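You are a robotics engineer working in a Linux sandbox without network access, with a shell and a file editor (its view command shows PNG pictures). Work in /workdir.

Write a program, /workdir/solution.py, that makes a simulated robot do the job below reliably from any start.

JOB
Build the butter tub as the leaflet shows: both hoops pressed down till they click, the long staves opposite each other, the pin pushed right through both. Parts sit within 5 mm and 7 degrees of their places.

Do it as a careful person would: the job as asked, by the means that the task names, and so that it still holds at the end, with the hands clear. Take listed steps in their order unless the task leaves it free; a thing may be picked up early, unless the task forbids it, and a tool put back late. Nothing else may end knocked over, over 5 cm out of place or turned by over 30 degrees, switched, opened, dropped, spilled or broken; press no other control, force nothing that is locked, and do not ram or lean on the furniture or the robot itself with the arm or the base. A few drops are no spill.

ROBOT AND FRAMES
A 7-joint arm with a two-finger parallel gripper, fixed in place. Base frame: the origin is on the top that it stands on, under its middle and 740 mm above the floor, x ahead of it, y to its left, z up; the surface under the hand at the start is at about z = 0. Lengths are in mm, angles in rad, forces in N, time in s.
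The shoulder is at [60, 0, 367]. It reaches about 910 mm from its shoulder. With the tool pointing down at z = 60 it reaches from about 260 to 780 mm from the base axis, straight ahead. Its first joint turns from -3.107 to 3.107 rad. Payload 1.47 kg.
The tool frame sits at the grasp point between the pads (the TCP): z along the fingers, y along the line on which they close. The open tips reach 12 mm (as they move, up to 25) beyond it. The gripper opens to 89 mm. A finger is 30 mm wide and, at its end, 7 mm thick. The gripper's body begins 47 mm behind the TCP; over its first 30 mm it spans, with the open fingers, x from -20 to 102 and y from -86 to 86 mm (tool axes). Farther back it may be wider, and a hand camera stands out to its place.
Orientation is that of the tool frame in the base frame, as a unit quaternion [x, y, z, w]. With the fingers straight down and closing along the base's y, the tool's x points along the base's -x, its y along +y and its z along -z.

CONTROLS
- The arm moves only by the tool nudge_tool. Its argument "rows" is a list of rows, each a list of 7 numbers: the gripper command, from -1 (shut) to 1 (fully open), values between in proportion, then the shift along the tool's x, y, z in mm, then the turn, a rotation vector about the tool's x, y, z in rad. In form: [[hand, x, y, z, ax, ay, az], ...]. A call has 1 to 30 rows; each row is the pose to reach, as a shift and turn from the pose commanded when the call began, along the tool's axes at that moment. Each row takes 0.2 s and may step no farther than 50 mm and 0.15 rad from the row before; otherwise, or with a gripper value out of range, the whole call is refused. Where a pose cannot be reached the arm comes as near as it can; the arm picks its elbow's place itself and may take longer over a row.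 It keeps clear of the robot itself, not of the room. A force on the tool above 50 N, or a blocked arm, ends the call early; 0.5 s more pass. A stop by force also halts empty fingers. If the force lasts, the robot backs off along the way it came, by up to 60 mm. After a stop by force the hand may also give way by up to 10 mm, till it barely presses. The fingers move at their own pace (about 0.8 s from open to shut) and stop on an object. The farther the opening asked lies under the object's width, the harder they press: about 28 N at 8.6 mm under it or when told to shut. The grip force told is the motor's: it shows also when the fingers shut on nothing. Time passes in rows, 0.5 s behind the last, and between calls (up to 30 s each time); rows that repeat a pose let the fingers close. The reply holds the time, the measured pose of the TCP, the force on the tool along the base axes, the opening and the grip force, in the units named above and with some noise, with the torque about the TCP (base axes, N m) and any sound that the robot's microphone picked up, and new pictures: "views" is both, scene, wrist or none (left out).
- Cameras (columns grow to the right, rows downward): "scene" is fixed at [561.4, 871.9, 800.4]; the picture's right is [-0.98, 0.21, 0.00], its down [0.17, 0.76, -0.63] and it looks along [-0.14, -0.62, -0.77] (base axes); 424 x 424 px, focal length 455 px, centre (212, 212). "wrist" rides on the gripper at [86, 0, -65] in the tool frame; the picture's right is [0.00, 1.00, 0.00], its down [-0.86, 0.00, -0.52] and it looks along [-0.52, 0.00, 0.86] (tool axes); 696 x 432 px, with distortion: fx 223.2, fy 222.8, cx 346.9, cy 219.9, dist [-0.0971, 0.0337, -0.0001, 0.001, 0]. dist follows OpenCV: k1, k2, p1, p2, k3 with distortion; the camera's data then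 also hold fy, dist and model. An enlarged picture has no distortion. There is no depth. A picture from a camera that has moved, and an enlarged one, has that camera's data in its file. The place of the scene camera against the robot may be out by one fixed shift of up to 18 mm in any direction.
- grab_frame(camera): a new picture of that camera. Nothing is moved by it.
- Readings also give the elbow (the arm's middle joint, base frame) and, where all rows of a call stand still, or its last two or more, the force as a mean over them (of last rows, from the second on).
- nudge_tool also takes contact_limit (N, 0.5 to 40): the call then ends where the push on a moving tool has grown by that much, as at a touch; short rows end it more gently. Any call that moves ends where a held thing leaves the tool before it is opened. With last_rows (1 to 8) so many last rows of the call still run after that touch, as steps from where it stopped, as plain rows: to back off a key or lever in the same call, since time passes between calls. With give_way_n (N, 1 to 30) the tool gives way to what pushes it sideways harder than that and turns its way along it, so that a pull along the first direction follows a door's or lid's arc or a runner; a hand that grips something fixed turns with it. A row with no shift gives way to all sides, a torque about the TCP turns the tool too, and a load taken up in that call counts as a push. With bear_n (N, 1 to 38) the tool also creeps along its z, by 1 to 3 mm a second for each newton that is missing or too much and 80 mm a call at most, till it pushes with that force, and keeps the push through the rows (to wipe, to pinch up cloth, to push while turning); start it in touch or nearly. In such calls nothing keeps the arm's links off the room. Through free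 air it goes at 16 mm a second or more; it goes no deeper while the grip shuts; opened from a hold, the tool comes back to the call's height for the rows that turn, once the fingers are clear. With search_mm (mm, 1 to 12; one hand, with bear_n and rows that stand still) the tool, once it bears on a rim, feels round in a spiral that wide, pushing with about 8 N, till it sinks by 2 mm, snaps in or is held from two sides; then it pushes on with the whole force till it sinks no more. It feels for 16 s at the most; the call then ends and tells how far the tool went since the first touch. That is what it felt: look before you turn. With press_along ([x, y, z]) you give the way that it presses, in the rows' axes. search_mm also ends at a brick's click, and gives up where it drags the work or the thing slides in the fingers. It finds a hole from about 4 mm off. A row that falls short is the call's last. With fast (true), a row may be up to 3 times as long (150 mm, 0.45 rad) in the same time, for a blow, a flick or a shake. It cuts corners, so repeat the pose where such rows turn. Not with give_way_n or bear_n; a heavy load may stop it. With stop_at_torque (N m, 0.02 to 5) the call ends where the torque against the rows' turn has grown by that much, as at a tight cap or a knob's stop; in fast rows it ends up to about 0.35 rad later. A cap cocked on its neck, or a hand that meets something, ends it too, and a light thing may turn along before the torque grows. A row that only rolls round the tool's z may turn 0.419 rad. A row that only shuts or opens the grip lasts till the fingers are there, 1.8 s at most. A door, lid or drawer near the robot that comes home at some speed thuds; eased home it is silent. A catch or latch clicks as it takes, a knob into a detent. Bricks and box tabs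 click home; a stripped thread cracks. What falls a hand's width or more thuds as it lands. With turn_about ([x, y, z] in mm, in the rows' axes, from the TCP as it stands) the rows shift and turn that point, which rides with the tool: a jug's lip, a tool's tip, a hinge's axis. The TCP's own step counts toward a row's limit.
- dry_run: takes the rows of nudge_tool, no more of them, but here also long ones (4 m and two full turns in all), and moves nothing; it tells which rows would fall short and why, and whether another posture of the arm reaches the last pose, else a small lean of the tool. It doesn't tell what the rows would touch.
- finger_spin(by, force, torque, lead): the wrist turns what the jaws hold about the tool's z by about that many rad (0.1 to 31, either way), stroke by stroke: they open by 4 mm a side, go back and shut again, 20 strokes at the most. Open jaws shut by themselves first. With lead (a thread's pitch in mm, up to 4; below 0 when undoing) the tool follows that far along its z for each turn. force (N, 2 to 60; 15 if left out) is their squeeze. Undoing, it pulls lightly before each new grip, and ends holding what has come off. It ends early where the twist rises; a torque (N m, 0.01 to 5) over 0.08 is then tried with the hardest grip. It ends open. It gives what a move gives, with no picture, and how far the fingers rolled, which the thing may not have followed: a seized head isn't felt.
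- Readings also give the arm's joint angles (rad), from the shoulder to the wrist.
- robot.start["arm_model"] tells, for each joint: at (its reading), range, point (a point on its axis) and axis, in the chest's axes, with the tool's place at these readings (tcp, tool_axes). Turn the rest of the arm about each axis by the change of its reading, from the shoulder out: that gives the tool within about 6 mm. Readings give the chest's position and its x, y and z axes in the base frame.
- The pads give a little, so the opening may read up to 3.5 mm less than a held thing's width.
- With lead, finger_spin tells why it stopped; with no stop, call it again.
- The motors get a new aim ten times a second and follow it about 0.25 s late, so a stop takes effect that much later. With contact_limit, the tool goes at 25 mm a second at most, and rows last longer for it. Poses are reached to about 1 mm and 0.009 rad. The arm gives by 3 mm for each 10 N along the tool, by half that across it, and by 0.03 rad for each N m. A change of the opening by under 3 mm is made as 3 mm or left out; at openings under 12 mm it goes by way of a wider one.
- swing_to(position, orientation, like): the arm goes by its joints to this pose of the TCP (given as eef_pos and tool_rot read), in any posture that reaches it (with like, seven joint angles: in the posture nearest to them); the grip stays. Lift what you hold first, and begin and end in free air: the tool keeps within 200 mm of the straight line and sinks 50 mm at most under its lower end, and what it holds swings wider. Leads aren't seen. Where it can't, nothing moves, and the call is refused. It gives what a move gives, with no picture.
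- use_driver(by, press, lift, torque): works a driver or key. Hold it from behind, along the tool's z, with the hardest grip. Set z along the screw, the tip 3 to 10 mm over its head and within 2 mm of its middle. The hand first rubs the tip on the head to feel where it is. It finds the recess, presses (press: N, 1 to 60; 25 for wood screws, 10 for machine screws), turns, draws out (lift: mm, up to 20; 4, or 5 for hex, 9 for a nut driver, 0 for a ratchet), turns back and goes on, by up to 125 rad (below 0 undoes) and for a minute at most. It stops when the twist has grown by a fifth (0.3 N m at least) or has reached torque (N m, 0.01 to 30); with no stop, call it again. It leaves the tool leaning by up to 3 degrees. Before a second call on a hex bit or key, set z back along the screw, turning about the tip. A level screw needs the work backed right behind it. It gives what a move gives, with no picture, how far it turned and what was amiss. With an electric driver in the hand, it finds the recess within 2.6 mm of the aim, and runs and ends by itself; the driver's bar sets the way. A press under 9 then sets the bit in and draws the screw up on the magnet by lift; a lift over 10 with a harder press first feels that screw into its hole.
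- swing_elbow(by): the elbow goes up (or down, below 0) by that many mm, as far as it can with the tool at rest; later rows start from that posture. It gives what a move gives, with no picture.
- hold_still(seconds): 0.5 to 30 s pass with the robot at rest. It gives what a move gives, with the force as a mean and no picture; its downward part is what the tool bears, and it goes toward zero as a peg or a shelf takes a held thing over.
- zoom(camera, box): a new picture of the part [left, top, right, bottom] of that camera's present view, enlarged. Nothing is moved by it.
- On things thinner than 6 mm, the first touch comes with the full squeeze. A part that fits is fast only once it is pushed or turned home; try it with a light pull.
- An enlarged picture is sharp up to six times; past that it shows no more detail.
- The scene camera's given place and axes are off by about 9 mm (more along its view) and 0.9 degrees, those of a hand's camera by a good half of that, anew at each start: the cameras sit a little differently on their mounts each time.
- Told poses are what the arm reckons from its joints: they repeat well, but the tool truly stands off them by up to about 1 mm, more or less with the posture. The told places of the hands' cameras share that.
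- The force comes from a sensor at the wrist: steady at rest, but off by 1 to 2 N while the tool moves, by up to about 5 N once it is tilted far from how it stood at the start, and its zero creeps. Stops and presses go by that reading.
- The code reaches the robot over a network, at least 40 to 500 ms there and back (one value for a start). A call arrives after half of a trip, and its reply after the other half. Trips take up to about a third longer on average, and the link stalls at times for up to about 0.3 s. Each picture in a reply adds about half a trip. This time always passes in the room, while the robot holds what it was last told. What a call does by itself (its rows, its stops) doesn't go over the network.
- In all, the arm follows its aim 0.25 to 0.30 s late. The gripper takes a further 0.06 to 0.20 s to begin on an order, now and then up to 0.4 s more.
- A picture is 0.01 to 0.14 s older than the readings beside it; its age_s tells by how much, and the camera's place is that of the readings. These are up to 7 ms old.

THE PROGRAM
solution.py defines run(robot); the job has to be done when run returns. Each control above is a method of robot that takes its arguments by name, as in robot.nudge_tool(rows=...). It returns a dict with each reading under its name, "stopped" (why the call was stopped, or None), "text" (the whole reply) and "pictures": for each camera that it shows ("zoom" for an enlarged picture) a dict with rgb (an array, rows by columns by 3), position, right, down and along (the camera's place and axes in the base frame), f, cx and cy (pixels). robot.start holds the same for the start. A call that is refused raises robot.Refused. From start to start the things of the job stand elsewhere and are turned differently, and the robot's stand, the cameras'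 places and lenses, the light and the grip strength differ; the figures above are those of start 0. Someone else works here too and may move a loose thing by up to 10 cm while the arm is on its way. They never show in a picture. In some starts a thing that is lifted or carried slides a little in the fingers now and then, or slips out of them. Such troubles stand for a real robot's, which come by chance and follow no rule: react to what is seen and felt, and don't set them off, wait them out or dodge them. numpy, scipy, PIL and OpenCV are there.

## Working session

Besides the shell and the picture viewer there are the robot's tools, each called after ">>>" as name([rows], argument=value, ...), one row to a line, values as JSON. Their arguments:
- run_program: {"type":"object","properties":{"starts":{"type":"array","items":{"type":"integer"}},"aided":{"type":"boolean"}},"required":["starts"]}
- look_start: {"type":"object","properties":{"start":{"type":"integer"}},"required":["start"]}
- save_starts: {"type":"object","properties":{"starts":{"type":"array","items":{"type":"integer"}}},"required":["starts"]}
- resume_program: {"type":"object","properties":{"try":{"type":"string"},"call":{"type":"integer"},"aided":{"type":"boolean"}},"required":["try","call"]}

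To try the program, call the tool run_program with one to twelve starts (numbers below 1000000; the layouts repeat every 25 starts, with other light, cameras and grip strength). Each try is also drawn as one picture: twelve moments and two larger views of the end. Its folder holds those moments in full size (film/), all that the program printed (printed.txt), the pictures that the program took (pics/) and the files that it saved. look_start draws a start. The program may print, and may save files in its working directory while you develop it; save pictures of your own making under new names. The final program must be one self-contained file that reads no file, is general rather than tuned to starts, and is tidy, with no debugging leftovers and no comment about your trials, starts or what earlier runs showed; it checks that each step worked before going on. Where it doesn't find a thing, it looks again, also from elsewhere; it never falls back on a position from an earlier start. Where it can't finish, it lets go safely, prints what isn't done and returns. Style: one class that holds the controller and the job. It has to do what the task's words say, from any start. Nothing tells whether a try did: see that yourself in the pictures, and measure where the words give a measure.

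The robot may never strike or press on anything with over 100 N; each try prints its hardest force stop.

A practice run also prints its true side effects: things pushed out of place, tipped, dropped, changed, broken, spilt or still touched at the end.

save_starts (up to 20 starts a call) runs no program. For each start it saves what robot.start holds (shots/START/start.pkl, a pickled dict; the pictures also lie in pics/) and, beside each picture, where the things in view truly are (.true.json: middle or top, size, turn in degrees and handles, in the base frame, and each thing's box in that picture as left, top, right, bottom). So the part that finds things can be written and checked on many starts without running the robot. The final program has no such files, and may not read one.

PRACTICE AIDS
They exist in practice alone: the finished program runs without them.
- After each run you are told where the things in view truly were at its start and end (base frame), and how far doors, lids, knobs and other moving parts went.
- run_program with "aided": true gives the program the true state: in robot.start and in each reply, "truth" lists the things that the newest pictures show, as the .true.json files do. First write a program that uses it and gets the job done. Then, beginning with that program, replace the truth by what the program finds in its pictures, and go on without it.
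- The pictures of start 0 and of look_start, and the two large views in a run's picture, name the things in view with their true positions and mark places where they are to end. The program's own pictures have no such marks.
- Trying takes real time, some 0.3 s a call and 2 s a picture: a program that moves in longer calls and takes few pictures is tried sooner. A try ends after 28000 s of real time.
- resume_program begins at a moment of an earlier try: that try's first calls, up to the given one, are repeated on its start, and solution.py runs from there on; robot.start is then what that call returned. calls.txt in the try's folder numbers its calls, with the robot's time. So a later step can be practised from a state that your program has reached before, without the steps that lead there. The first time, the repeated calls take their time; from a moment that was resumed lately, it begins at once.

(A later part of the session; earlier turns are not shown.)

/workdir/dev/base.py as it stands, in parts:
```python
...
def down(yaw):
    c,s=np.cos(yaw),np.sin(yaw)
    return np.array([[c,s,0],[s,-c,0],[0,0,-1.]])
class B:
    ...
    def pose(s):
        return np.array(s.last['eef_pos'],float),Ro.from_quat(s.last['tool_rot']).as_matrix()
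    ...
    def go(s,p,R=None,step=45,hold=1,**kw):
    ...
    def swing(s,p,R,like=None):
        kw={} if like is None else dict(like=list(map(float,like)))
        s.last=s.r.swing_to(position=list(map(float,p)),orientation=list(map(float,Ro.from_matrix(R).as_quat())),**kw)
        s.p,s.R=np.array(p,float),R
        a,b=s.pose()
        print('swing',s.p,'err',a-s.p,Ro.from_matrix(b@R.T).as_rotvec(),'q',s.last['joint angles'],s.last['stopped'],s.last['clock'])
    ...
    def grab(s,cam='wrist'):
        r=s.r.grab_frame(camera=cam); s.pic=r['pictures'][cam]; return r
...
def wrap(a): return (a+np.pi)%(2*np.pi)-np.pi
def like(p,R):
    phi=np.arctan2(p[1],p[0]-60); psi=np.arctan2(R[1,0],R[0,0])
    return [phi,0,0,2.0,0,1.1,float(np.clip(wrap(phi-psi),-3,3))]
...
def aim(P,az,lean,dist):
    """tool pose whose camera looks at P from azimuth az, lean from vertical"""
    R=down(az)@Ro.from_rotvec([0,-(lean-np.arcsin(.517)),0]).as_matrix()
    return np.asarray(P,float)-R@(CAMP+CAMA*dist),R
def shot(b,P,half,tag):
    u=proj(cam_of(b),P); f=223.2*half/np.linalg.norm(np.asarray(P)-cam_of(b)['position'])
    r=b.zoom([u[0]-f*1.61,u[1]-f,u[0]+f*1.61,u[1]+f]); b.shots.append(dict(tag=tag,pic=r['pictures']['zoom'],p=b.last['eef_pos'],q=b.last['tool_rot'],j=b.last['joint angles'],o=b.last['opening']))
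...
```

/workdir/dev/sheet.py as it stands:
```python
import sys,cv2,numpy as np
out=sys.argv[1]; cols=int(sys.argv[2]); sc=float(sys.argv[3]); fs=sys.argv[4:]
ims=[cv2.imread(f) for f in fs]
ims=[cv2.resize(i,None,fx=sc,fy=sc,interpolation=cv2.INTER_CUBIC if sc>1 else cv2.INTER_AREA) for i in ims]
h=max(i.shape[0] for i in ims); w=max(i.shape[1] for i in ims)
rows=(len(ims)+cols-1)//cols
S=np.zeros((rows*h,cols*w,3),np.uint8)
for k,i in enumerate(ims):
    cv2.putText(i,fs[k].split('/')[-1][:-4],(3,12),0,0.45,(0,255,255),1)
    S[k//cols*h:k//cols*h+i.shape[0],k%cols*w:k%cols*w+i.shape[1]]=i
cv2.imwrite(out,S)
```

View /workdir/dev/a.png

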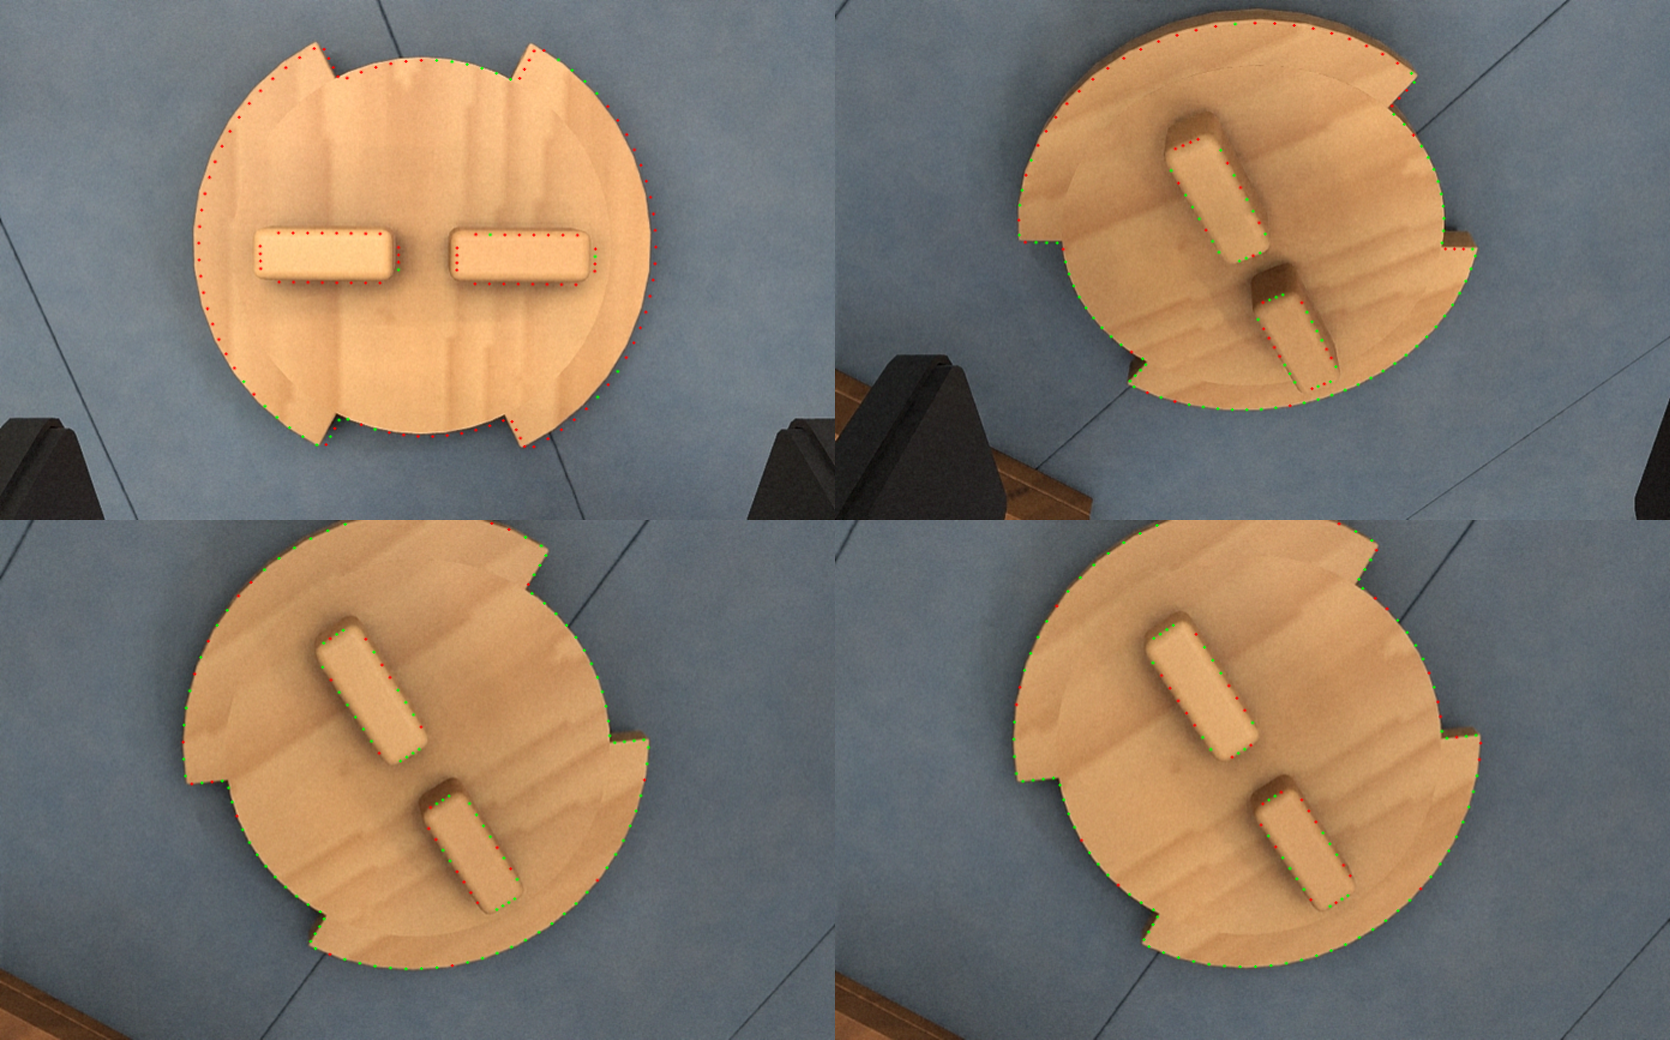

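View /workdir/dev/d.png

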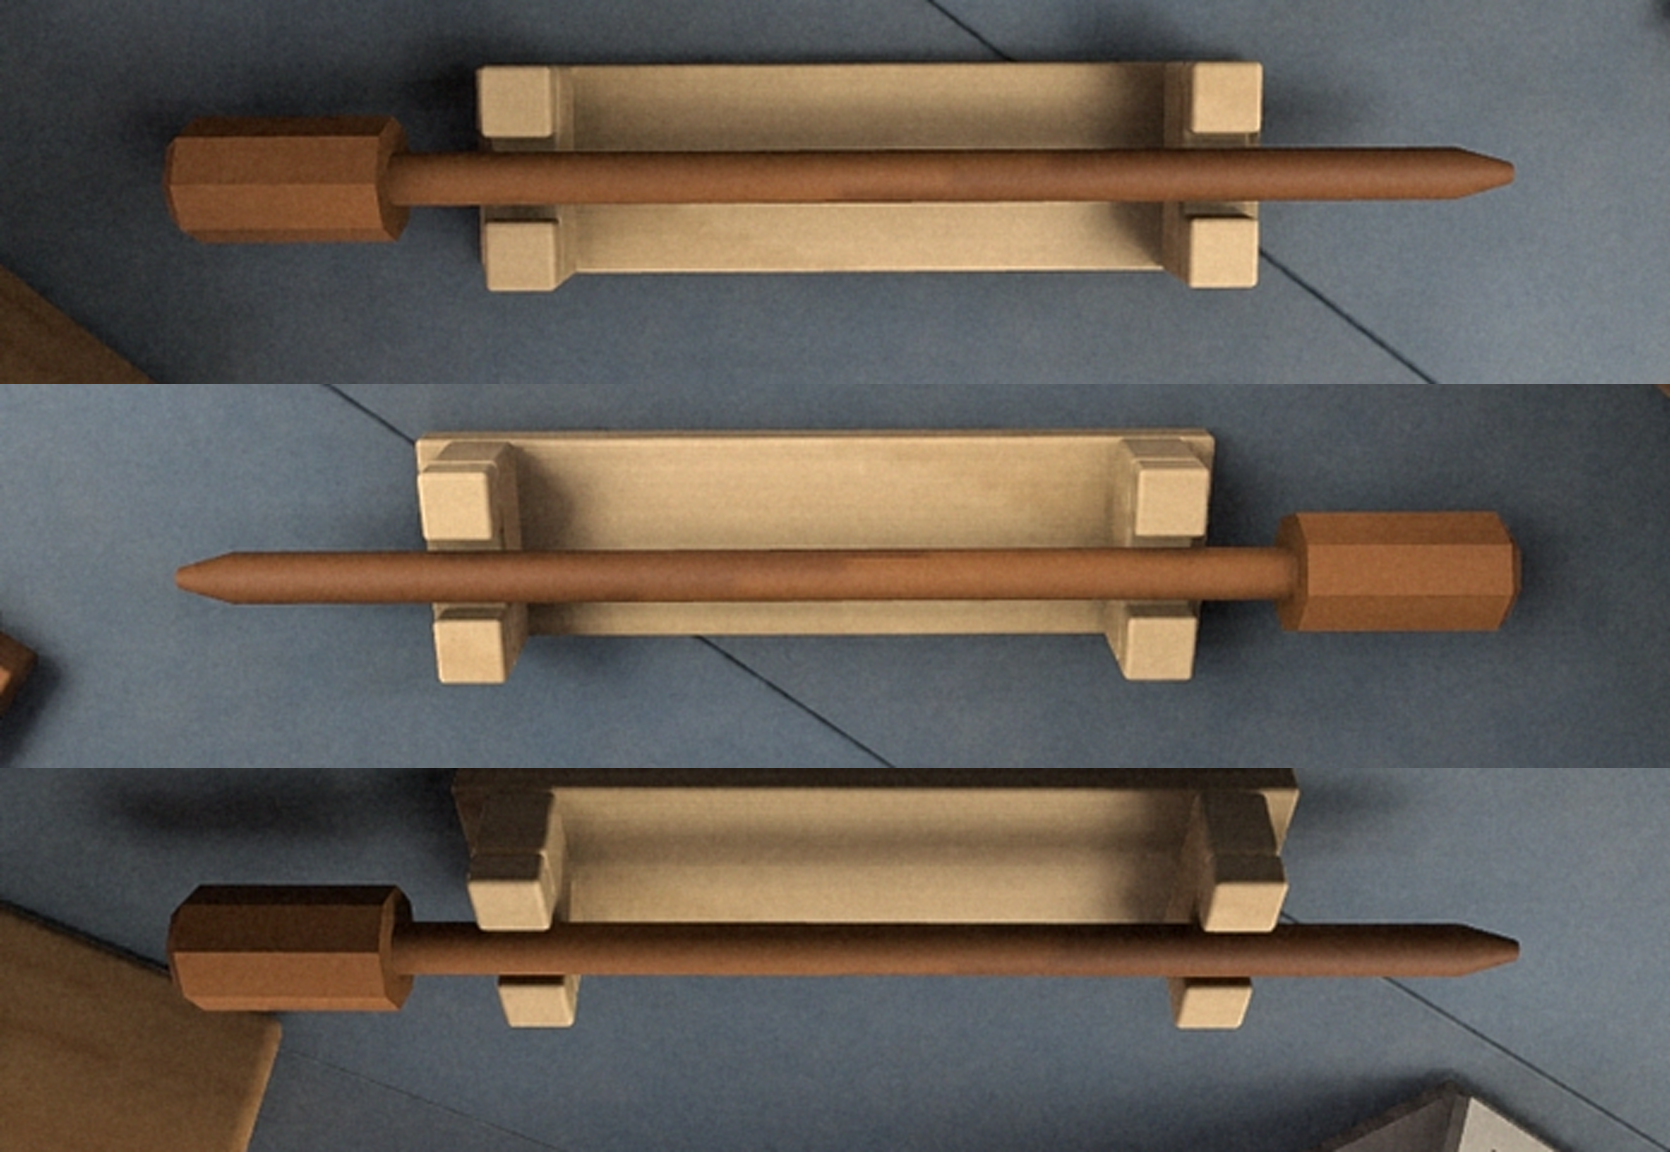

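```bash
cd /workdir
cat > dev/kin.py <<'E'
import numpy as np,pickle
from scipy.spatial.transform import Rotation as Ro
class Arm:
    def __init__(s,start):
        m=start['arm_model']; s.at=np.array(m['at']); s.rng=np.array(m['range']); o=np.array(start['chest position'])
        s.pt=np.array(m['point'])+o; s.ax=np.array(m['axis']); s.ax/=np.linalg.norm(s.ax,axis=1)[:,None]; s.tcp=np.array(m['tcp'])+o; s.R=Ro.from_matrix(np.array(m['tool_axes']).T).as_matrix()
    def fk(s,q):
        M=np.eye(3); t=np.zeros(3); P=[];A=[]
        Rs=Ro.from_rotvec(s.ax*(np.asarray(q)-s.at)[:,None]).as_matrix()
        for i in range(7):
            P.append(M@s.pt[i]+t); A.append(M@s.ax[i]); t=t+M@(s.pt[i]-Rs[i]@s.pt[i]); M=M@Rs[i]
        return M@s.tcp+t,M@s.R,np.array(P),np.array(A)
    def ik(s,p,R,q,fix=None):
        q=np.array(q,float); fr=[i for i in range(7) if i!=fix]
        for _ in range(100):
            a,b,P,A=s.fk(q); e=np.r_[(p-a)/300,Ro.from_matrix(R@b.T).as_rotvec()]
            if np.abs(e).max()<1e-4: return q
            J=np.r_[np.cross(A,a-P).T/300,A.T][:,fr]
            d=J.T@np.linalg.solve(J@J.T+1e-3*np.eye(6),e); q[fr]+=d*min(1,.3/abs(d).max())
        return None
E
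cat > dev/k1.py <<'E'
import sys; sys.path.insert(0,'dev')
from kin import *; from base import down
A=Arm(pickle.load(open('shots/10/start.pkl','rb')))
print(A.fk(np.zeros(7)))
for r in(150,180,220,300,450,540):
  for z in (105,250):
    for q5 in(2.9,2.5,2.0):
        q=A.ik(np.array([60+r,0,z]),down(np.pi/2),[0,0,0,2.5,q5,-.8,1.5],fix=4)
        if q is not None: print(r,z,q,A.fk(q)[2][3].round())
        else: print(r,z,q5,None)
E
python3 dev/k1.py
```

```text
(array([ -40.832,    0.034, 1249.339]), array([[-1.,  0.,  0.],
       [-0., -1.,  0.],
       [ 0.,  0.,  1.]]), array([[  60.   ,    0.   ,  367.   ],
       [  60.   ,    0.   ,  367.   ],
       [  60.008,   -0.027,  660.002],
       [ 112.538,    0.047,  660.055],
       [  35.066,   -0.032, 1002.554],
       [  35.066,   -0.032, 1002.554],
       [ -40.905,    0.021, 1099.539]]), array([[ 0.,  0.,  1.],
       [-0.,  1.,  0.],
       [ 0., -0.,  1.],
       [-0.,  1., -0.],
       [ 0.,  0.,  1.],
       [-0.,  1., -0.],
       [ 0.,  0.,  1.]]))
150 105 [ 1.767 -0.068 -1.656  2.857  2.9   -0.287  1.914] [116. -14. 659.]
150 105 [-1.481  0.196  1.754  2.913  2.5   -0.326  2.464] [116. -43. 656.]
150 105 [-1.422  0.492  1.799  3.023  2.    -0.53   3.06 ] [ 130. -119.  631.]
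150 250 [ 0.575 -0.542 -0.379  2.742  2.9   -0.924  1.965] [-21. -76. 643.]
150 250 [ 1.332 -0.909 -0.769  2.814  2.5   -1.159  2.656] [  46. -211.  577.]
150 250 2.0 None
180 105 [-0.65   0.11   0.744  2.754  2.9   -0.315  1.892] [138. -14. 654.]
180 105 [-1.136  0.215  1.367  2.807  2.5   -0.357  2.408] [137. -44. 651.]
180 105 [-1.295  0.506  1.619  2.912  2.    -0.561  2.977] [ 149. -120.  625.]
180 250 [ 0.633 -0.427 -0.467  2.65   2.9   -0.892  1.928] [ 11. -66. 653.]
180 250 [ 1.33  -0.771 -0.865  2.713  2.5   -1.088  2.536] [  56. -184.  601.]
180 250 2.0 None
220 105 [-0.376  0.194  0.455  2.615  2.9   -0.362  1.87 ] [164. -16. 645.]
220 105 [-0.846  0.279  1.043  2.665  2.5   -0.408  2.352] [164. -49. 642.]
220 105 [-1.154  0.568  1.438  2.765  2.    -0.627  2.888] [ 174. -128.  610.]
220 250 [ 0.814 -0.3   -0.671  2.52   2.9   -0.873  1.893] [ 51. -57. 659.]
220 250 [ 1.422 -0.646 -1.028  2.577  2.5   -1.038  2.432] [  82. -160.  617.]
220 250 [ 2.118 -1.849 -1.005  2.749  2.    -2.038  3.318] [ 248. -224.  314.]
300 105 [-0.237  0.372  0.306  2.322  2.9   -0.476  1.836] [213. -21. 622.]
300 105 [-0.606  0.449  0.779  2.368  2.5   -0.535  2.263] [213. -61. 615.]
300 105 [-0.97   0.748  1.247  2.459  2.    -0.788  2.737] [ 221. -146.  571.]
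300 250 [-1.312  0.189  1.436  2.239  2.9   -0.891  1.846] [126. -47. 654.]
300 250 [-1.349  0.541  1.687  2.288  2.5   -1.026  2.297] [ 143. -131.  621.]
300 250 [-1.168  1.278  1.889  2.394  2.    -1.562  2.843] [ 214. -234.  467.]
450 105 [-0.158  0.747  0.246  1.662  2.9   -0.763  1.771] [296. -24. 547.]
450 105 [-0.416  0.827  0.649  1.701  2.5   -0.838  2.093] [296. -69. 535.]
450 105 [-0.7    1.099  1.135  1.773  2.    -1.094  2.431] [ 298. -138.  480.]
450 250 [-0.284  0.541  0.421  1.577  2.9   -1.075  1.77 ] [250. -33. 594.]
450 250 [-0.636  0.712  1.008  1.616  2.5   -1.178  2.09 ] [258. -91. 571.]
450 250 [-0.81   1.137  1.547  1.691  2.    -1.499  2.43 ] [ 282. -157.  489.]
540 105 [-0.101  1.08   0.236  1.046  2.9   -1.04   1.707] [342. -16. 460.]
540 105 [-0.267  1.14   0.628  1.079  2.5   -1.103  1.923] [342. -45. 451.]
540 105 [-0.447  1.323  1.121  1.139  2.    -1.287  2.143] [342. -83. 417.]
540 250 [-0.113  0.931  0.295  0.898  2.9   -1.341  1.693] [325. -15. 502.]
540 250 [-0.288  1.005  0.774  0.932  2.5   -1.404  1.888] [327. -41. 492.]
540 250 [-0.433  1.207  1.337  0.992  2.    -1.584  2.089] [334. -70. 460.]
```

```bash
cd /workdir; cat > solution.py <<'E'
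import sys; sys.path.insert(0,'/workdir/dev')
from base import *
from kin import Arm
def run(robot):
    b=B(robot); A=Arm(robot.start)
    def view(P,az,lean,dist,half,tag):
        p,R=aim(P,np.radians(az),np.radians(lean),dist)
        b.swing(p,R,like(p,R)); b.last=robot.hold_still(seconds=1); shot(b,P,half,tag)
    b.go([462,-266,330])
    view([305,113,110],-90,31,200,50,'stave')
    view([305,113,110],-60,50,200,50,'stave')
    b.grab()
    view([305,113,110],0,45,200,50,'stave'); shot(b,[305,113,50],50,'stave'); shot(b,[305,183,80],50,'stave')
    view([305,113,110],40,50,200,50,'stave'); shot(b,[305,183,80],50,'stave'); shot(b,[130,0,80],110,'plate')
    pickle.dump(b.shots,open('/workdir/dev/set10b.pkl','wb'))
    p=np.array([400,-70,300.]); R=down(np.pi/2)
    b.swing(p,R,like(p,R))
    q=A.ik(p,R,[0,0,0,2.5,2.7,-.8,1.5],fix=4); print(q)
    b.swing(p,R,q)
    c=np.array([270,-70,0])
    for a in (180,135,90,135,180,225,270):
        a=np.radians(a); e=np.array([np.cos(a),np.sin(a),0])
        b.go(c+e*60+[0,0,230],down(a-np.pi/2)); b.go(c+e*60+[0,0,105]); b.go(c+e*60+[0,0,230])
    b.go([400,-70,300],down(np.pi/2)); b.go([215,114,250],down(np.pi/2)); b.go([305,323,250]); b.go([400,-70,300]);b.go([400,-70,300],down(0.1))
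E
```

```text
(no output)
```

>>> run_program(starts=[10], aided=true)

```text
start 10: the program crashed; ended at 2 s after 2 calls; force stops 0; side effects: none; picture: runs/009_start10/film.png
truly, at the start (base frame, mm): long stave middle [306.0, 323.0, 77.0], turned -90.0 degrees; short stave middle [216.0, 324.0, 58.0], turned -90.0 degrees; short stave middle [215.0, 254.0, 58.0], turned -90.0 degrees; short stave middle [215.0, 184.0, 58.0], turned -90.0 degrees; long stave middle [304.0, 113.0, 77.0], turned -90.0 degrees; short stave middle [215.0, 114.0, 58.0], turned -90.0 degrees; short stave middle [305.0, 253.0, 58.0], turned -90.0 degrees; short stave middle [305.0, 183.0, 58.0], turned -90.0 degrees; tub lid middle [285.0, 489.0, 17.0], turned 68.0 degrees; locking pin middle [462.0, -257.0, 22.0], turned -53.0 degrees; wide hoop middle [182.0, -260.0, 14.0], turned -85.0 degrees; narrow hoop middle [191.0, -462.0, 10.0], turned -95.0 degrees; pin rest middle [460.0, -255.0, 12.0], turned -53.0 degrees; juniper billet middle [590.0, -450.0, 28.0], turned -92.0 degrees; tub bottom middle [270.0, -70.0, 15.0], turned -90.0 degrees; tub leaflet middle [548.0, 74.0, 133.0], turned -93.0 degrees
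truly, at the end (base frame, mm): long stave middle [306.0, 323.0, 77.0], turned -90.0 degrees; short stave middle [216.0, 324.0, 58.0], turned -90.0 degrees; short stave middle [215.0, 254.0, 58.0], turned -90.0 degrees; short stave middle [215.0, 184.0, 58.0], turned -90.0 degrees; long stave middle [304.0, 113.0, 77.0], turned -90.0 degrees; short stave middle [215.0, 114.0, 58.0], turned -90.0 degrees; short stave middle [305.0, 253.0, 58.0], turned -90.0 degrees; short stave middle [305.0, 183.0, 58.0], turned -90.0 degrees; tub lid middle [285.0, 489.0, 17.0], turned 68.0 degrees; locking pin middle [462.0, -257.0, 22.0], turned -53.0 degrees; wide hoop middle [182.0, -260.0, 14.0], turned -85.0 degrees; narrow hoop middle [191.0, -462.0, 10.0], turned -95.0 degrees; pin rest middle [460.0, -255.0, 12.0], turned -53.0 degrees; juniper billet middle [590.0, -450.0, 28.0], turned -92.0 degrees; tub bottom middle [270.0, -70.0, 15.0], turned -90.0 degrees; tub leaflet middle [548.0, 74.0, 133.0], turned -93.0 degrees
go [ 462. -266.  330.] err [ 0.1  0.3 -0.2] [0. 0. 0.] F [-0.2, 0.0, -0.1] q [-0.895, 0.042, 0.316, 1.984, -0.016, 1.117, 2.571] None 1.3
Traceback (most recent call last):
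  File "solution.py", line 10, in run
    view([305,113,110],-90,31,200,50,'stave')
    ~~~~^^^^^^^^^^^^^^^^^^^^^^^^^^^^^^^^^^^^^
  File "solution.py", line 8, in view
    b.swing(p,R,like(p,R)); b.last=robot.hold_still(seconds=1); shot(b,P,half,tag)
    ~~~~~~~^^^^^^^^^^^^^^^
  File "/workdir/dev/base.py", line 27, in swing
    s.last=s.r.swing_to(position=list(map(float,p)),orientation=list(map(float,Ro.from_matrix(R).as_quat())),**kw)
           ~~~~~~~~~~~~^^^^^^^^^^^^^^^^^^^^^^^^^^^^^^^^^^^^^^^^^^^^^^^^^^^^^^^^^^^^^^^^^^^^^^^^^^^^^^^^^^^^^^^^^^^
Refused: it found no way there; nothing moved
```

```bash
cd /workdir; cat >> dev/base.py <<'E'
def Rz(a): return Ro.from_rotvec([0,0,a]).as_matrix()
def heading(R):
    v=R[:2,0]+np.array([-R[1,1],R[0,1]]); return np.arctan2(v[1],v[0])
def travel(s,p,R,**kw):
    p=np.array(p,float); ax=np.array([60,0,0.])
    a,b=s.p-ax,p-ax; f0=np.arctan2(a[1],a[0]); df=np.arctan2(b[1],b[0])-f0
    r0,r1=np.hypot(*a[:2]),np.hypot(*b[:2]); q7=s.last['joint angles'][6]
    dy=q7+df-wrap(q7+df-(heading(R)-heading(s.R)))
    res=Ro.from_matrix(s.R.T@Rz(-dy)@R).as_rotvec()
    n=int(max(1,np.ceil(np.linalg.norm([r1-r0,df*max(r0,r1),b[2]-a[2]])/45),np.ceil((abs(dy)+np.linalg.norm(res))/.14)))
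    R0=s.R; poses=[]
    for t in np.arange(1,n+1)/n:
        r=r0+t*(r1-r0); f=f0+t*df
        poses.append((ax+[r*np.cos(f),r*np.sin(f),a[2]+t*(b[2]-a[2])],Rz(t*dy)@R0@Ro.from_rotvec(res*t).as_matrix()))
    for i in range(0,n,21):
        ch=poses[i:i+21]
        s.last=s.r.nudge_tool(rows=[[s.g,*map(float,s.R.T@(P-s.p)),*map(float,Ro.from_matrix(s.R.T@Q).as_rotvec())] for P,Q in ch],**kw)
        s.p,s.R=ch[-1]
    a,b=s.pose()
    print('tr',s.p,'err',a-s.p,Ro.from_matrix(b@R.T).as_rotvec(),'q',s.last['joint angles'],s.last['elbow'],s.last['stopped'],s.last['clock'])
    if s.last['stopped'] or np.linalg.norm(a-s.p)>3: print(s.last['text']); s.p,s.R=a,b
B.travel=travel
E
python3 - <<'E'
s=open('solution.py').read()
s=s.replace("b.swing(p,R,like(p,R)); b.last","b.travel(p,R); print(b.last['eef_pos']); b.last").replace("b.go([462,-266,330])","b.go([462,-266,330]); b.travel([330,30,300],down(-1.5))")
s=s.replace("    b.swing(p,R,like(p,R))\n","    b.travel(p,R); b.swing(p,R,like(p,R))\n").replace("b.go(c+e*60+[0,0,230],down","b.travel(c+e*60+[0,0,230],down")
s=s.replace("b.go([400,-70,300],down(np.pi/2)); b.go([215,114,250],down(np.pi/2)); b.go([305,323,250]); b.go([400,-70,300]);b.go([400,-70,300],down(0.1))","b.travel([400,-70,300],down(np.pi/2)); b.travel([215,114,250],down(np.pi/2)); b.travel([305,323,250],b.R); b.travel([400,-70,300],b.R);b.travel([400,-70,300],down(0.3))")
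open('solution.py','w').write(s)
E
```

```text
(no output)
```

>>> run_program(starts=[10], aided=true)

```text
start 10: the program ran to its end; ended at 102 s after 50 calls; force stops 0; side effects: none; picture: runs/010_start10/film.png
truly, at the start (base frame, mm): long stave middle [306.0, 323.0, 77.0], turned -90.0 degrees; short stave middle [216.0, 324.0, 58.0], turned -90.0 degrees; short stave middle [215.0, 254.0, 58.0], turned -90.0 degrees; short stave middle [215.0, 184.0, 58.0], turned -90.0 degrees; long stave middle [304.0, 113.0, 77.0], turned -90.0 degrees; short stave middle [215.0, 114.0, 58.0], turned -90.0 degrees; short stave middle [305.0, 253.0, 58.0], turned -90.0 degrees; short stave middle [305.0, 183.0, 58.0], turned -90.0 degrees; tub lid middle [285.0, 489.0, 17.0], turned 68.0 degrees; locking pin middle [462.0, -257.0, 22.0], turned -53.0 degrees; wide hoop middle [182.0, -260.0, 14.0], turned -85.0 degrees; narrow hoop middle [191.0, -462.0, 10.0], turned -95.0 degrees; pin rest middle [460.0, -255.0, 12.0], turned -53.0 degrees; juniper billet middle [590.0, -450.0, 28.0], turned -92.0 degrees; tub bottom middle [270.0, -70.0, 15.0], turned -90.0 degrees; tub leaflet middle [548.0, 74.0, 133.0], turned -93.0 degrees
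truly, at the end (base frame, mm): long stave middle [306.0, 323.0, 77.0], turned -90.0 degrees; short stave middle [216.0, 324.0, 58.0], turned -90.0 degrees; short stave middle [215.0, 254.0, 58.0], turned -90.0 degrees; short stave middle [215.0, 184.0, 58.0], turned -90.0 degrees; long stave middle [304.0, 113.0, 77.0], turned -90.0 degrees; short stave middle [215.0, 114.0, 58.0], turned -90.0 degrees; short stave middle [305.0, 253.0, 58.0], turned -90.0 degrees; short stave middle [305.0, 183.0, 58.0], turned -90.0 degrees; tub lid middle [285.0, 489.0, 17.0], turned 68.0 degrees; locking pin middle [462.0, -257.0, 22.0], turned -53.0 degrees; wide hoop middle [182.0, -260.0, 14.0], turned -85.0 degrees; narrow hoop middle [191.0, -462.0, 10.0], turned -95.0 degrees; tub leaflet middle [548.0, 74.0, 133.0], turned -93.0 degrees; tub bottom middle [270.0, -70.0, 15.0], turned -90.0 degrees; pin rest middle [460.0, -255.0, 12.0], turned -53.0 degrees; stave stand middle [260.0, 219.0, 11.0], turned -90.0 degrees
ition: [-0.0, -0.0, 367.0]
chest axes: [[1.0, 0.0, 0.0], [0.0, 1.0, 0.0], [0.0, 0.0, 1.0]]
go [210. -70. 105.] err [-0.3 -0.2 21.2] [-0.006  0.003 -0.001] F [-0.3, -0.2, -0.2] q [-2.358, 0.11, 2.046, 2.812, 2.868, -0.391, 1.576] None 74.8
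go [210. -70. 230.] err [ 0.7  1.1 21.8] [-0.004  0.002 -0.   ] F [-0.3, -0.1, -0.3] q [-2.789, 0.538, 2.613, 2.704, 2.81, -0.935, 1.721] None 76.8
tr [ 227.574 -112.426  230.   ] err [ 0.426  0.526 21.3  ] [-0.004  0.002  0.004] q [-2.608, 0.51, 2.318, 2.604, 2.683, -0.951, 0.84] [-16.8, -90.1, 639.9] None 79.4
clock: 79.4
eef_pos: [228.0, -111.9, 251.3]
tool_rot: [0.381, 0.925, -0.002, 0.0]
wrist_force: [-0.4, 0.0, -0.2]
moment: [0.01, -0.05, 0.0]
opening: 88.8
grip_force: 0.1
joint angles: [-2.608, 0.51, 2.318, 2.604, 2.683, -0.951, 0.84]
elbow: [-16.8, -90.1, 639.9]
joints allow a turn about the tool's z of: [2.443, 0.0]
chest position: [-0.0, -0.0, 367.0]
chest axes: [[1.0, 0.0, 0.0], [0.0, 1.0, 0.0], [0.0, 0.0, 1.0]]
go [ 227.574 -112.426  105.   ] err [-0.074 -0.174  0.1  ] [ 0.002  0.004 -0.004] F [-0.4, -0.2, -0.1] q [-1.595, 0.274, 1.237, 2.742, 2.419, -0.403, 1.098] None 81.2
go [ 227.574 -112.426  230.   ] err [-0.274 -0.174  0.3  ] [ 0.001  0.002 -0.004] F [-0.3, -0.1, -0.3] q [-2.491, 0.522, 2.211, 2.644, 2.604, -0.908, 0.929] None 82.9
tr [ 270. -130.  230.] err [0.2 0.  0.3] [ 0.     0.006 -0.006] q [-2.103, 0.595, 1.906, 2.512, 2.45, -0.981, 0.307] [26.1, -154.0, 618.9] None 84.9
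go [ 270. -130.  105.] err [-0.9 -0.7  0.9] [ 0.     0.004 -0.002] F [-0.1, -0.1, -0.2] q [-1.546, 0.485, 1.241, 2.627, 2.175, -0.569, 0.543] None 86.6
go [ 270. -130.  230.] err [-0.4 -0.2  0.1] [-0.002  0.002 -0.002] F [-0.6, 0.0, -0.2] q [-2.135, 0.557, 1.916, 2.51, 2.485, -0.955, 0.258] None 88.2
tr [400. -70. 300.] err [ 0.2 -0.3  0.1] [-0.004  0.001 -0.003] q [-1.246, 0.291, 1.239, 1.984, 2.824, -1.084, 1.707] [139.0, -78.8, 643.0] None 91.4
tr [215. 114. 250.] err [ 1.1 -0.2 -0.2] [-0.006  0.    -0.001] q [-1.71, 0.408, 2.538, 2.611, 2.845, -0.897, 2.628] [78.9, -80.0, 652.9] None 93.9
tr [305. 323. 250.] err [ 1.7  0.  -2. ] [-0.007  0.004 -0.003] q [0.187, 0.565, 1.023, 1.819, 2.597, -1.08, 2.988] [229.0, 77.9, 599.9] None 96.4
tr [400. -70. 300.] err [-0.3 -0.4 -0.5] [-0.003  0.     0.   ] q [-1.26, 0.291, 1.253, 1.99, 2.822, -1.08, 1.705] [137.8, -80.2, 642.9] None 99.4
tr [400. -70. 300.] err [ 0.3 -0.1 -0.2] [-0.003  0.004 -0.003] q [-1.012, 0.192, 0.918, 1.976, 2.964, -1.058, 2.829] [140.9, -52.0, 649.0] None 102.3
```

```bash
cd /workdir; grep -E "^(go|swing|tr|\[|joints)" runs/010_start10/printed.txt | head -42| cut -c1-190; f=(runs/010_start10/pics/*zoom.png); python3 dev/sheet.py dev/a.png 2 1.1 ${f[@]}
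```

```text
go [ 462. -266.  330.] err [ 0.1  0.3 -0.2] [0. 0. 0.] F [-0.2, 0.0, -0.1] q [-0.895, 0.042, 0.316, 1.984, -0.016, 1.117, 2.571] None 1.3
tr [330.  30. 300.] err [-0.1  0.1  0. ] [-0.001 -0.001  0.001] q [-0.302, -0.744, 0.37, 2.705, 0.269, 1.155, 1.365] [-89.0, 66.1, 615.9] None 4.5
tr [305.     95.842 215.74 ] err [-0.8   -0.242 -0.34 ] [-0.005 -0.001  0.003] q [-0.169, -0.672, 0.607, 2.885, 0.464, 0.892, 1.592] [-80.9, 54.0, 623.0] None 6.0
[304.2, 95.6, 215.4]
tr [330.324  69.137 204.393] err [ 0.876  0.163 -0.193] [0. 0. 0.] q [-0.166, -0.337, 0.227, 2.747, 0.459, 0.934, 0.775] [14.0, 20.0, 661.0] None 10.4
[331.2, 69.3, 204.2]
tr [347.229 113.    208.448] err [ 0.271  0.1   -0.648] [0. 0. 0.] q [-0.003, -0.18, 0.33, 2.567, 0.159, 0.983, 0.211] [55.9, 16.9, 664.1] None 15.6
[347.5, 113.1, 207.8]
tr [343.799 145.556 204.393] err [ 0.401  0.444 -0.093] [-0.001 -0.005 -0.003] q [0.101, -0.059, 0.41, 2.454, -0.045, 1.063, -0.159] [88.8, 24.0, 662.2] None 20.7
[344.2, 146.0, 204.3]
tr [400. -70. 300.] err [-0.3  0.3 -0.6] [ 0.006 -0.003  0.   ] q [-0.056, -0.393, -0.14, 2.506, -0.058, 1.025, -1.726] [-4.1, -3.8, 658.0] None 26.4
swing [400. -70. 300.] err [ 0.  -0.1 -0.3] [ 0.001 -0.001 -0.003] q [0.229, -0.422, -0.403, 2.501, -0.185, 1.04, -1.616] None 27.8
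[-1.344  0.399  1.417  2.001  2.7   -1.117  1.835]
swing [400. -70. 300.] err [-0.2  0.2 -0.2] [-0.003  0.    -0.001] q [-1.33, 0.37, 1.384, 1.998, 2.73, -1.107, 1.808] None 33.3
tr [210. -70. 230.] err [-0.4  0.4 -0.3] [-0.001 -0.004 -0.001] q [-2.578, 0.578, 2.452, 2.758, 2.679, -0.897, 1.829] [-28.9, -96.0, 634.8] None 36.6
go [210. -70. 105.] err [-0.1 -0.1 21.3] [-0.001  0.001  0.   ] F [-0.6, 0.1, -0.1] q [-2.337, 0.108, 2.014, 2.806, 2.88, -0.394, 1.492] None 38.4
go [210. -70. 230.] err [-0.2 -0.2 20.7] [-0.    -0.003  0.003] F [-0.2, -0.2, -0.1] q [-2.805, 0.532, 2.609, 2.704, 2.815, -0.932, 1.637] None 40.4
tr [227.574 -27.574 230.   ] err [ 0.126  0.174 20.6  ] [-0.005  0.002 -0.001] q [-2.595, 0.483, 2.648, 2.683, 2.854, -0.916, 2.639] [-9.0, -71.3, 647.9] None 42.4
joints allow a turn about the tool's z of: [0.698, -0.698]
go [227.574 -27.574 105.   ] err [ 0.226  0.274 19.2  ] [0.002 0.001 0.002] F [-0.4, -0.3, -0.2] q [-2.293, 0.024, 2.162, 2.779, 3.079, -0.38, 2.281] None 44.1
go [227.574 -27.574 230.   ] err [-0.274 -0.226 18.2  ] [ 0.003 -0.003  0.002] F [-0.3, -0.2, -0.6] q [-2.419, 0.548, 2.531, 2.702, 2.759, -0.937, 2.773] None 45.8
tr [270. -10. 230.] err [ -9.5 -24.9  18.5] [ 0.006  0.    -1.027] q [-1.958, 0.679, 2.189, 2.634, 2.51, -1.038, -1.41] [39.0, -163.9, 614.1] None 55.5
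joints allow a turn about the tool's z of: [1.571, -2.269]
go [270. -10. 105.] err [-0.4 -0.6  0.5] [-0.     0.    -0.002] F [-0.2, 0.0, -0.3] q [-1.121, 0.342, 1.314, 2.74, 2.304, -0.445, -1.148] None 57.4
go [270. -10. 230.] err [-0.3 -0.2  0. ] [-0.001 -0.002 -0.002] F [-0.5, -0.3, -0.1] q [-1.876, 0.548, 2.147, 2.627, 2.564, -0.918, -1.393] None 59.0
tr [227.574 -27.574 230.   ] err [-0.374  0.174 -0.6  ] [-0.001  0.002 -0.008] q [-2.498, 0.468, 2.559, 2.723, 2.803, -0.85, 2.704] [3.2, -78.9, 648.1] None 67.1
go [227.574 -27.574 105.   ] err [-0.374 -0.326 17.1  ] [-0.004  0.    -0.004] F [-0.2, -0.4, -0.4] q [-2.278, 0.019, 2.145, 2.784, 3.081, -0.368, 2.286] None 68.6
go [227.574 -27.574 230.   ] err [-0.974  0.674 17.6  ] [-0.007  0.001 -0.004] F [-0.2, -0.2, -0.5] q [-2.443, 0.531, 2.553, 2.702, 2.775, -0.929, 2.761] None 70.4
tr [210. -70. 230.] err [ 0.5  3.5 17. ] [-0.001 -0.004 -0.062] q [-2.693, 0.562, 2.555, 2.721, 2.765, -0.935, 1.799] [-34.9, -78.0, 638.2] None 73.2
joints allow a turn about the tool's z of: [1.396, 0.0]
go [210. -70. 105.] err [-0.3 -0.2 21.2] [-0.006  0.003 -0.001] F [-0.3, -0.2, -0.2] q [-2.358, 0.11, 2.046, 2.812, 2.868, -0.391, 1.576] None 74.8
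go [210. -70. 230.] err [ 0.7  1.1 21.8] [-0.004  0.002 -0.   ] F [-0.3, -0.1, -0.3] q [-2.789, 0.538, 2.613, 2.704, 2.81, -0.935, 1.721] None 76.8
tr [ 227.574 -112.426  230.   ] err [ 0.426  0.526 21.3  ] [-0.004  0.002  0.004] q [-2.608, 0.51, 2.318, 2.604, 2.683, -0.951, 0.84] [-16.8, -90.1, 639.9] None 79.4
joints allow a turn about the tool's z of: [2.443, 0.0]
go [ 227.574 -112.426  105.   ] err [-0.074 -0.174  0.1  ] [ 0.002  0.004 -0.004] F [-0.4, -0.2, -0.1] q [-1.595, 0.274, 1.237, 2.742, 2.419, -0.403, 1.098] None 81.2
go [ 227.574 -112.426  230.   ] err [-0.274 -0.174  0.3  ] [ 0.001  0.002 -0.004] F [-0.3, -0.1, -0.3] q [-2.491, 0.522, 2.211, 2.644, 2.604, -0.908, 0.929] None 82.9
tr [ 270. -130.  230.] err [0.2 0.  0.3] [ 0.     0.006 -0.006] q [-2.103, 0.595, 1.906, 2.512, 2.45, -0.981, 0.307] [26.1, -154.0, 618.9] None 84.9
go [ 270. -130.  105.] err [-0.9 -0.7  0.9] [ 0.     0.004 -0.002] F [-0.1, -0.1, -0.2] q [-1.546, 0.485, 1.241, 2.627, 2.175, -0.569, 0.543] None 86.6
go [ 270. -130.  230.] err [-0.4 -0.2  0.1] [-0.002  0.002 -0.002] F [-0.6, 0.0, -0.2] q [-2.135, 0.557, 1.916, 2.51, 2.485, -0.955, 0.258] None 88.2
tr [400. -70. 300.] err [ 0.2 -0.3  0.1] [-0.004  0.001 -0.003] q [-1.246, 0.291, 1.239, 1.984, 2.824, -1.084, 1.707] [139.0, -78.8, 643.0] None 91.4
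tr [215. 114. 250.] err [ 1.1 -0.2 -0.2] [-0.006  0.    -0.001] q [-1.71, 0.408, 2.538, 2.611, 2.845, -0.897, 2.628] [78.9, -80.0, 652.9] None 93.9
tr [305. 323. 250.] err [ 1.7  0.  -2. ] [-0.007  0.004 -0.003] q [0.187, 0.565, 1.023, 1.819, 2.597, -1.08, 2.988] [229.0, 77.9, 599.9] None 96.4
```

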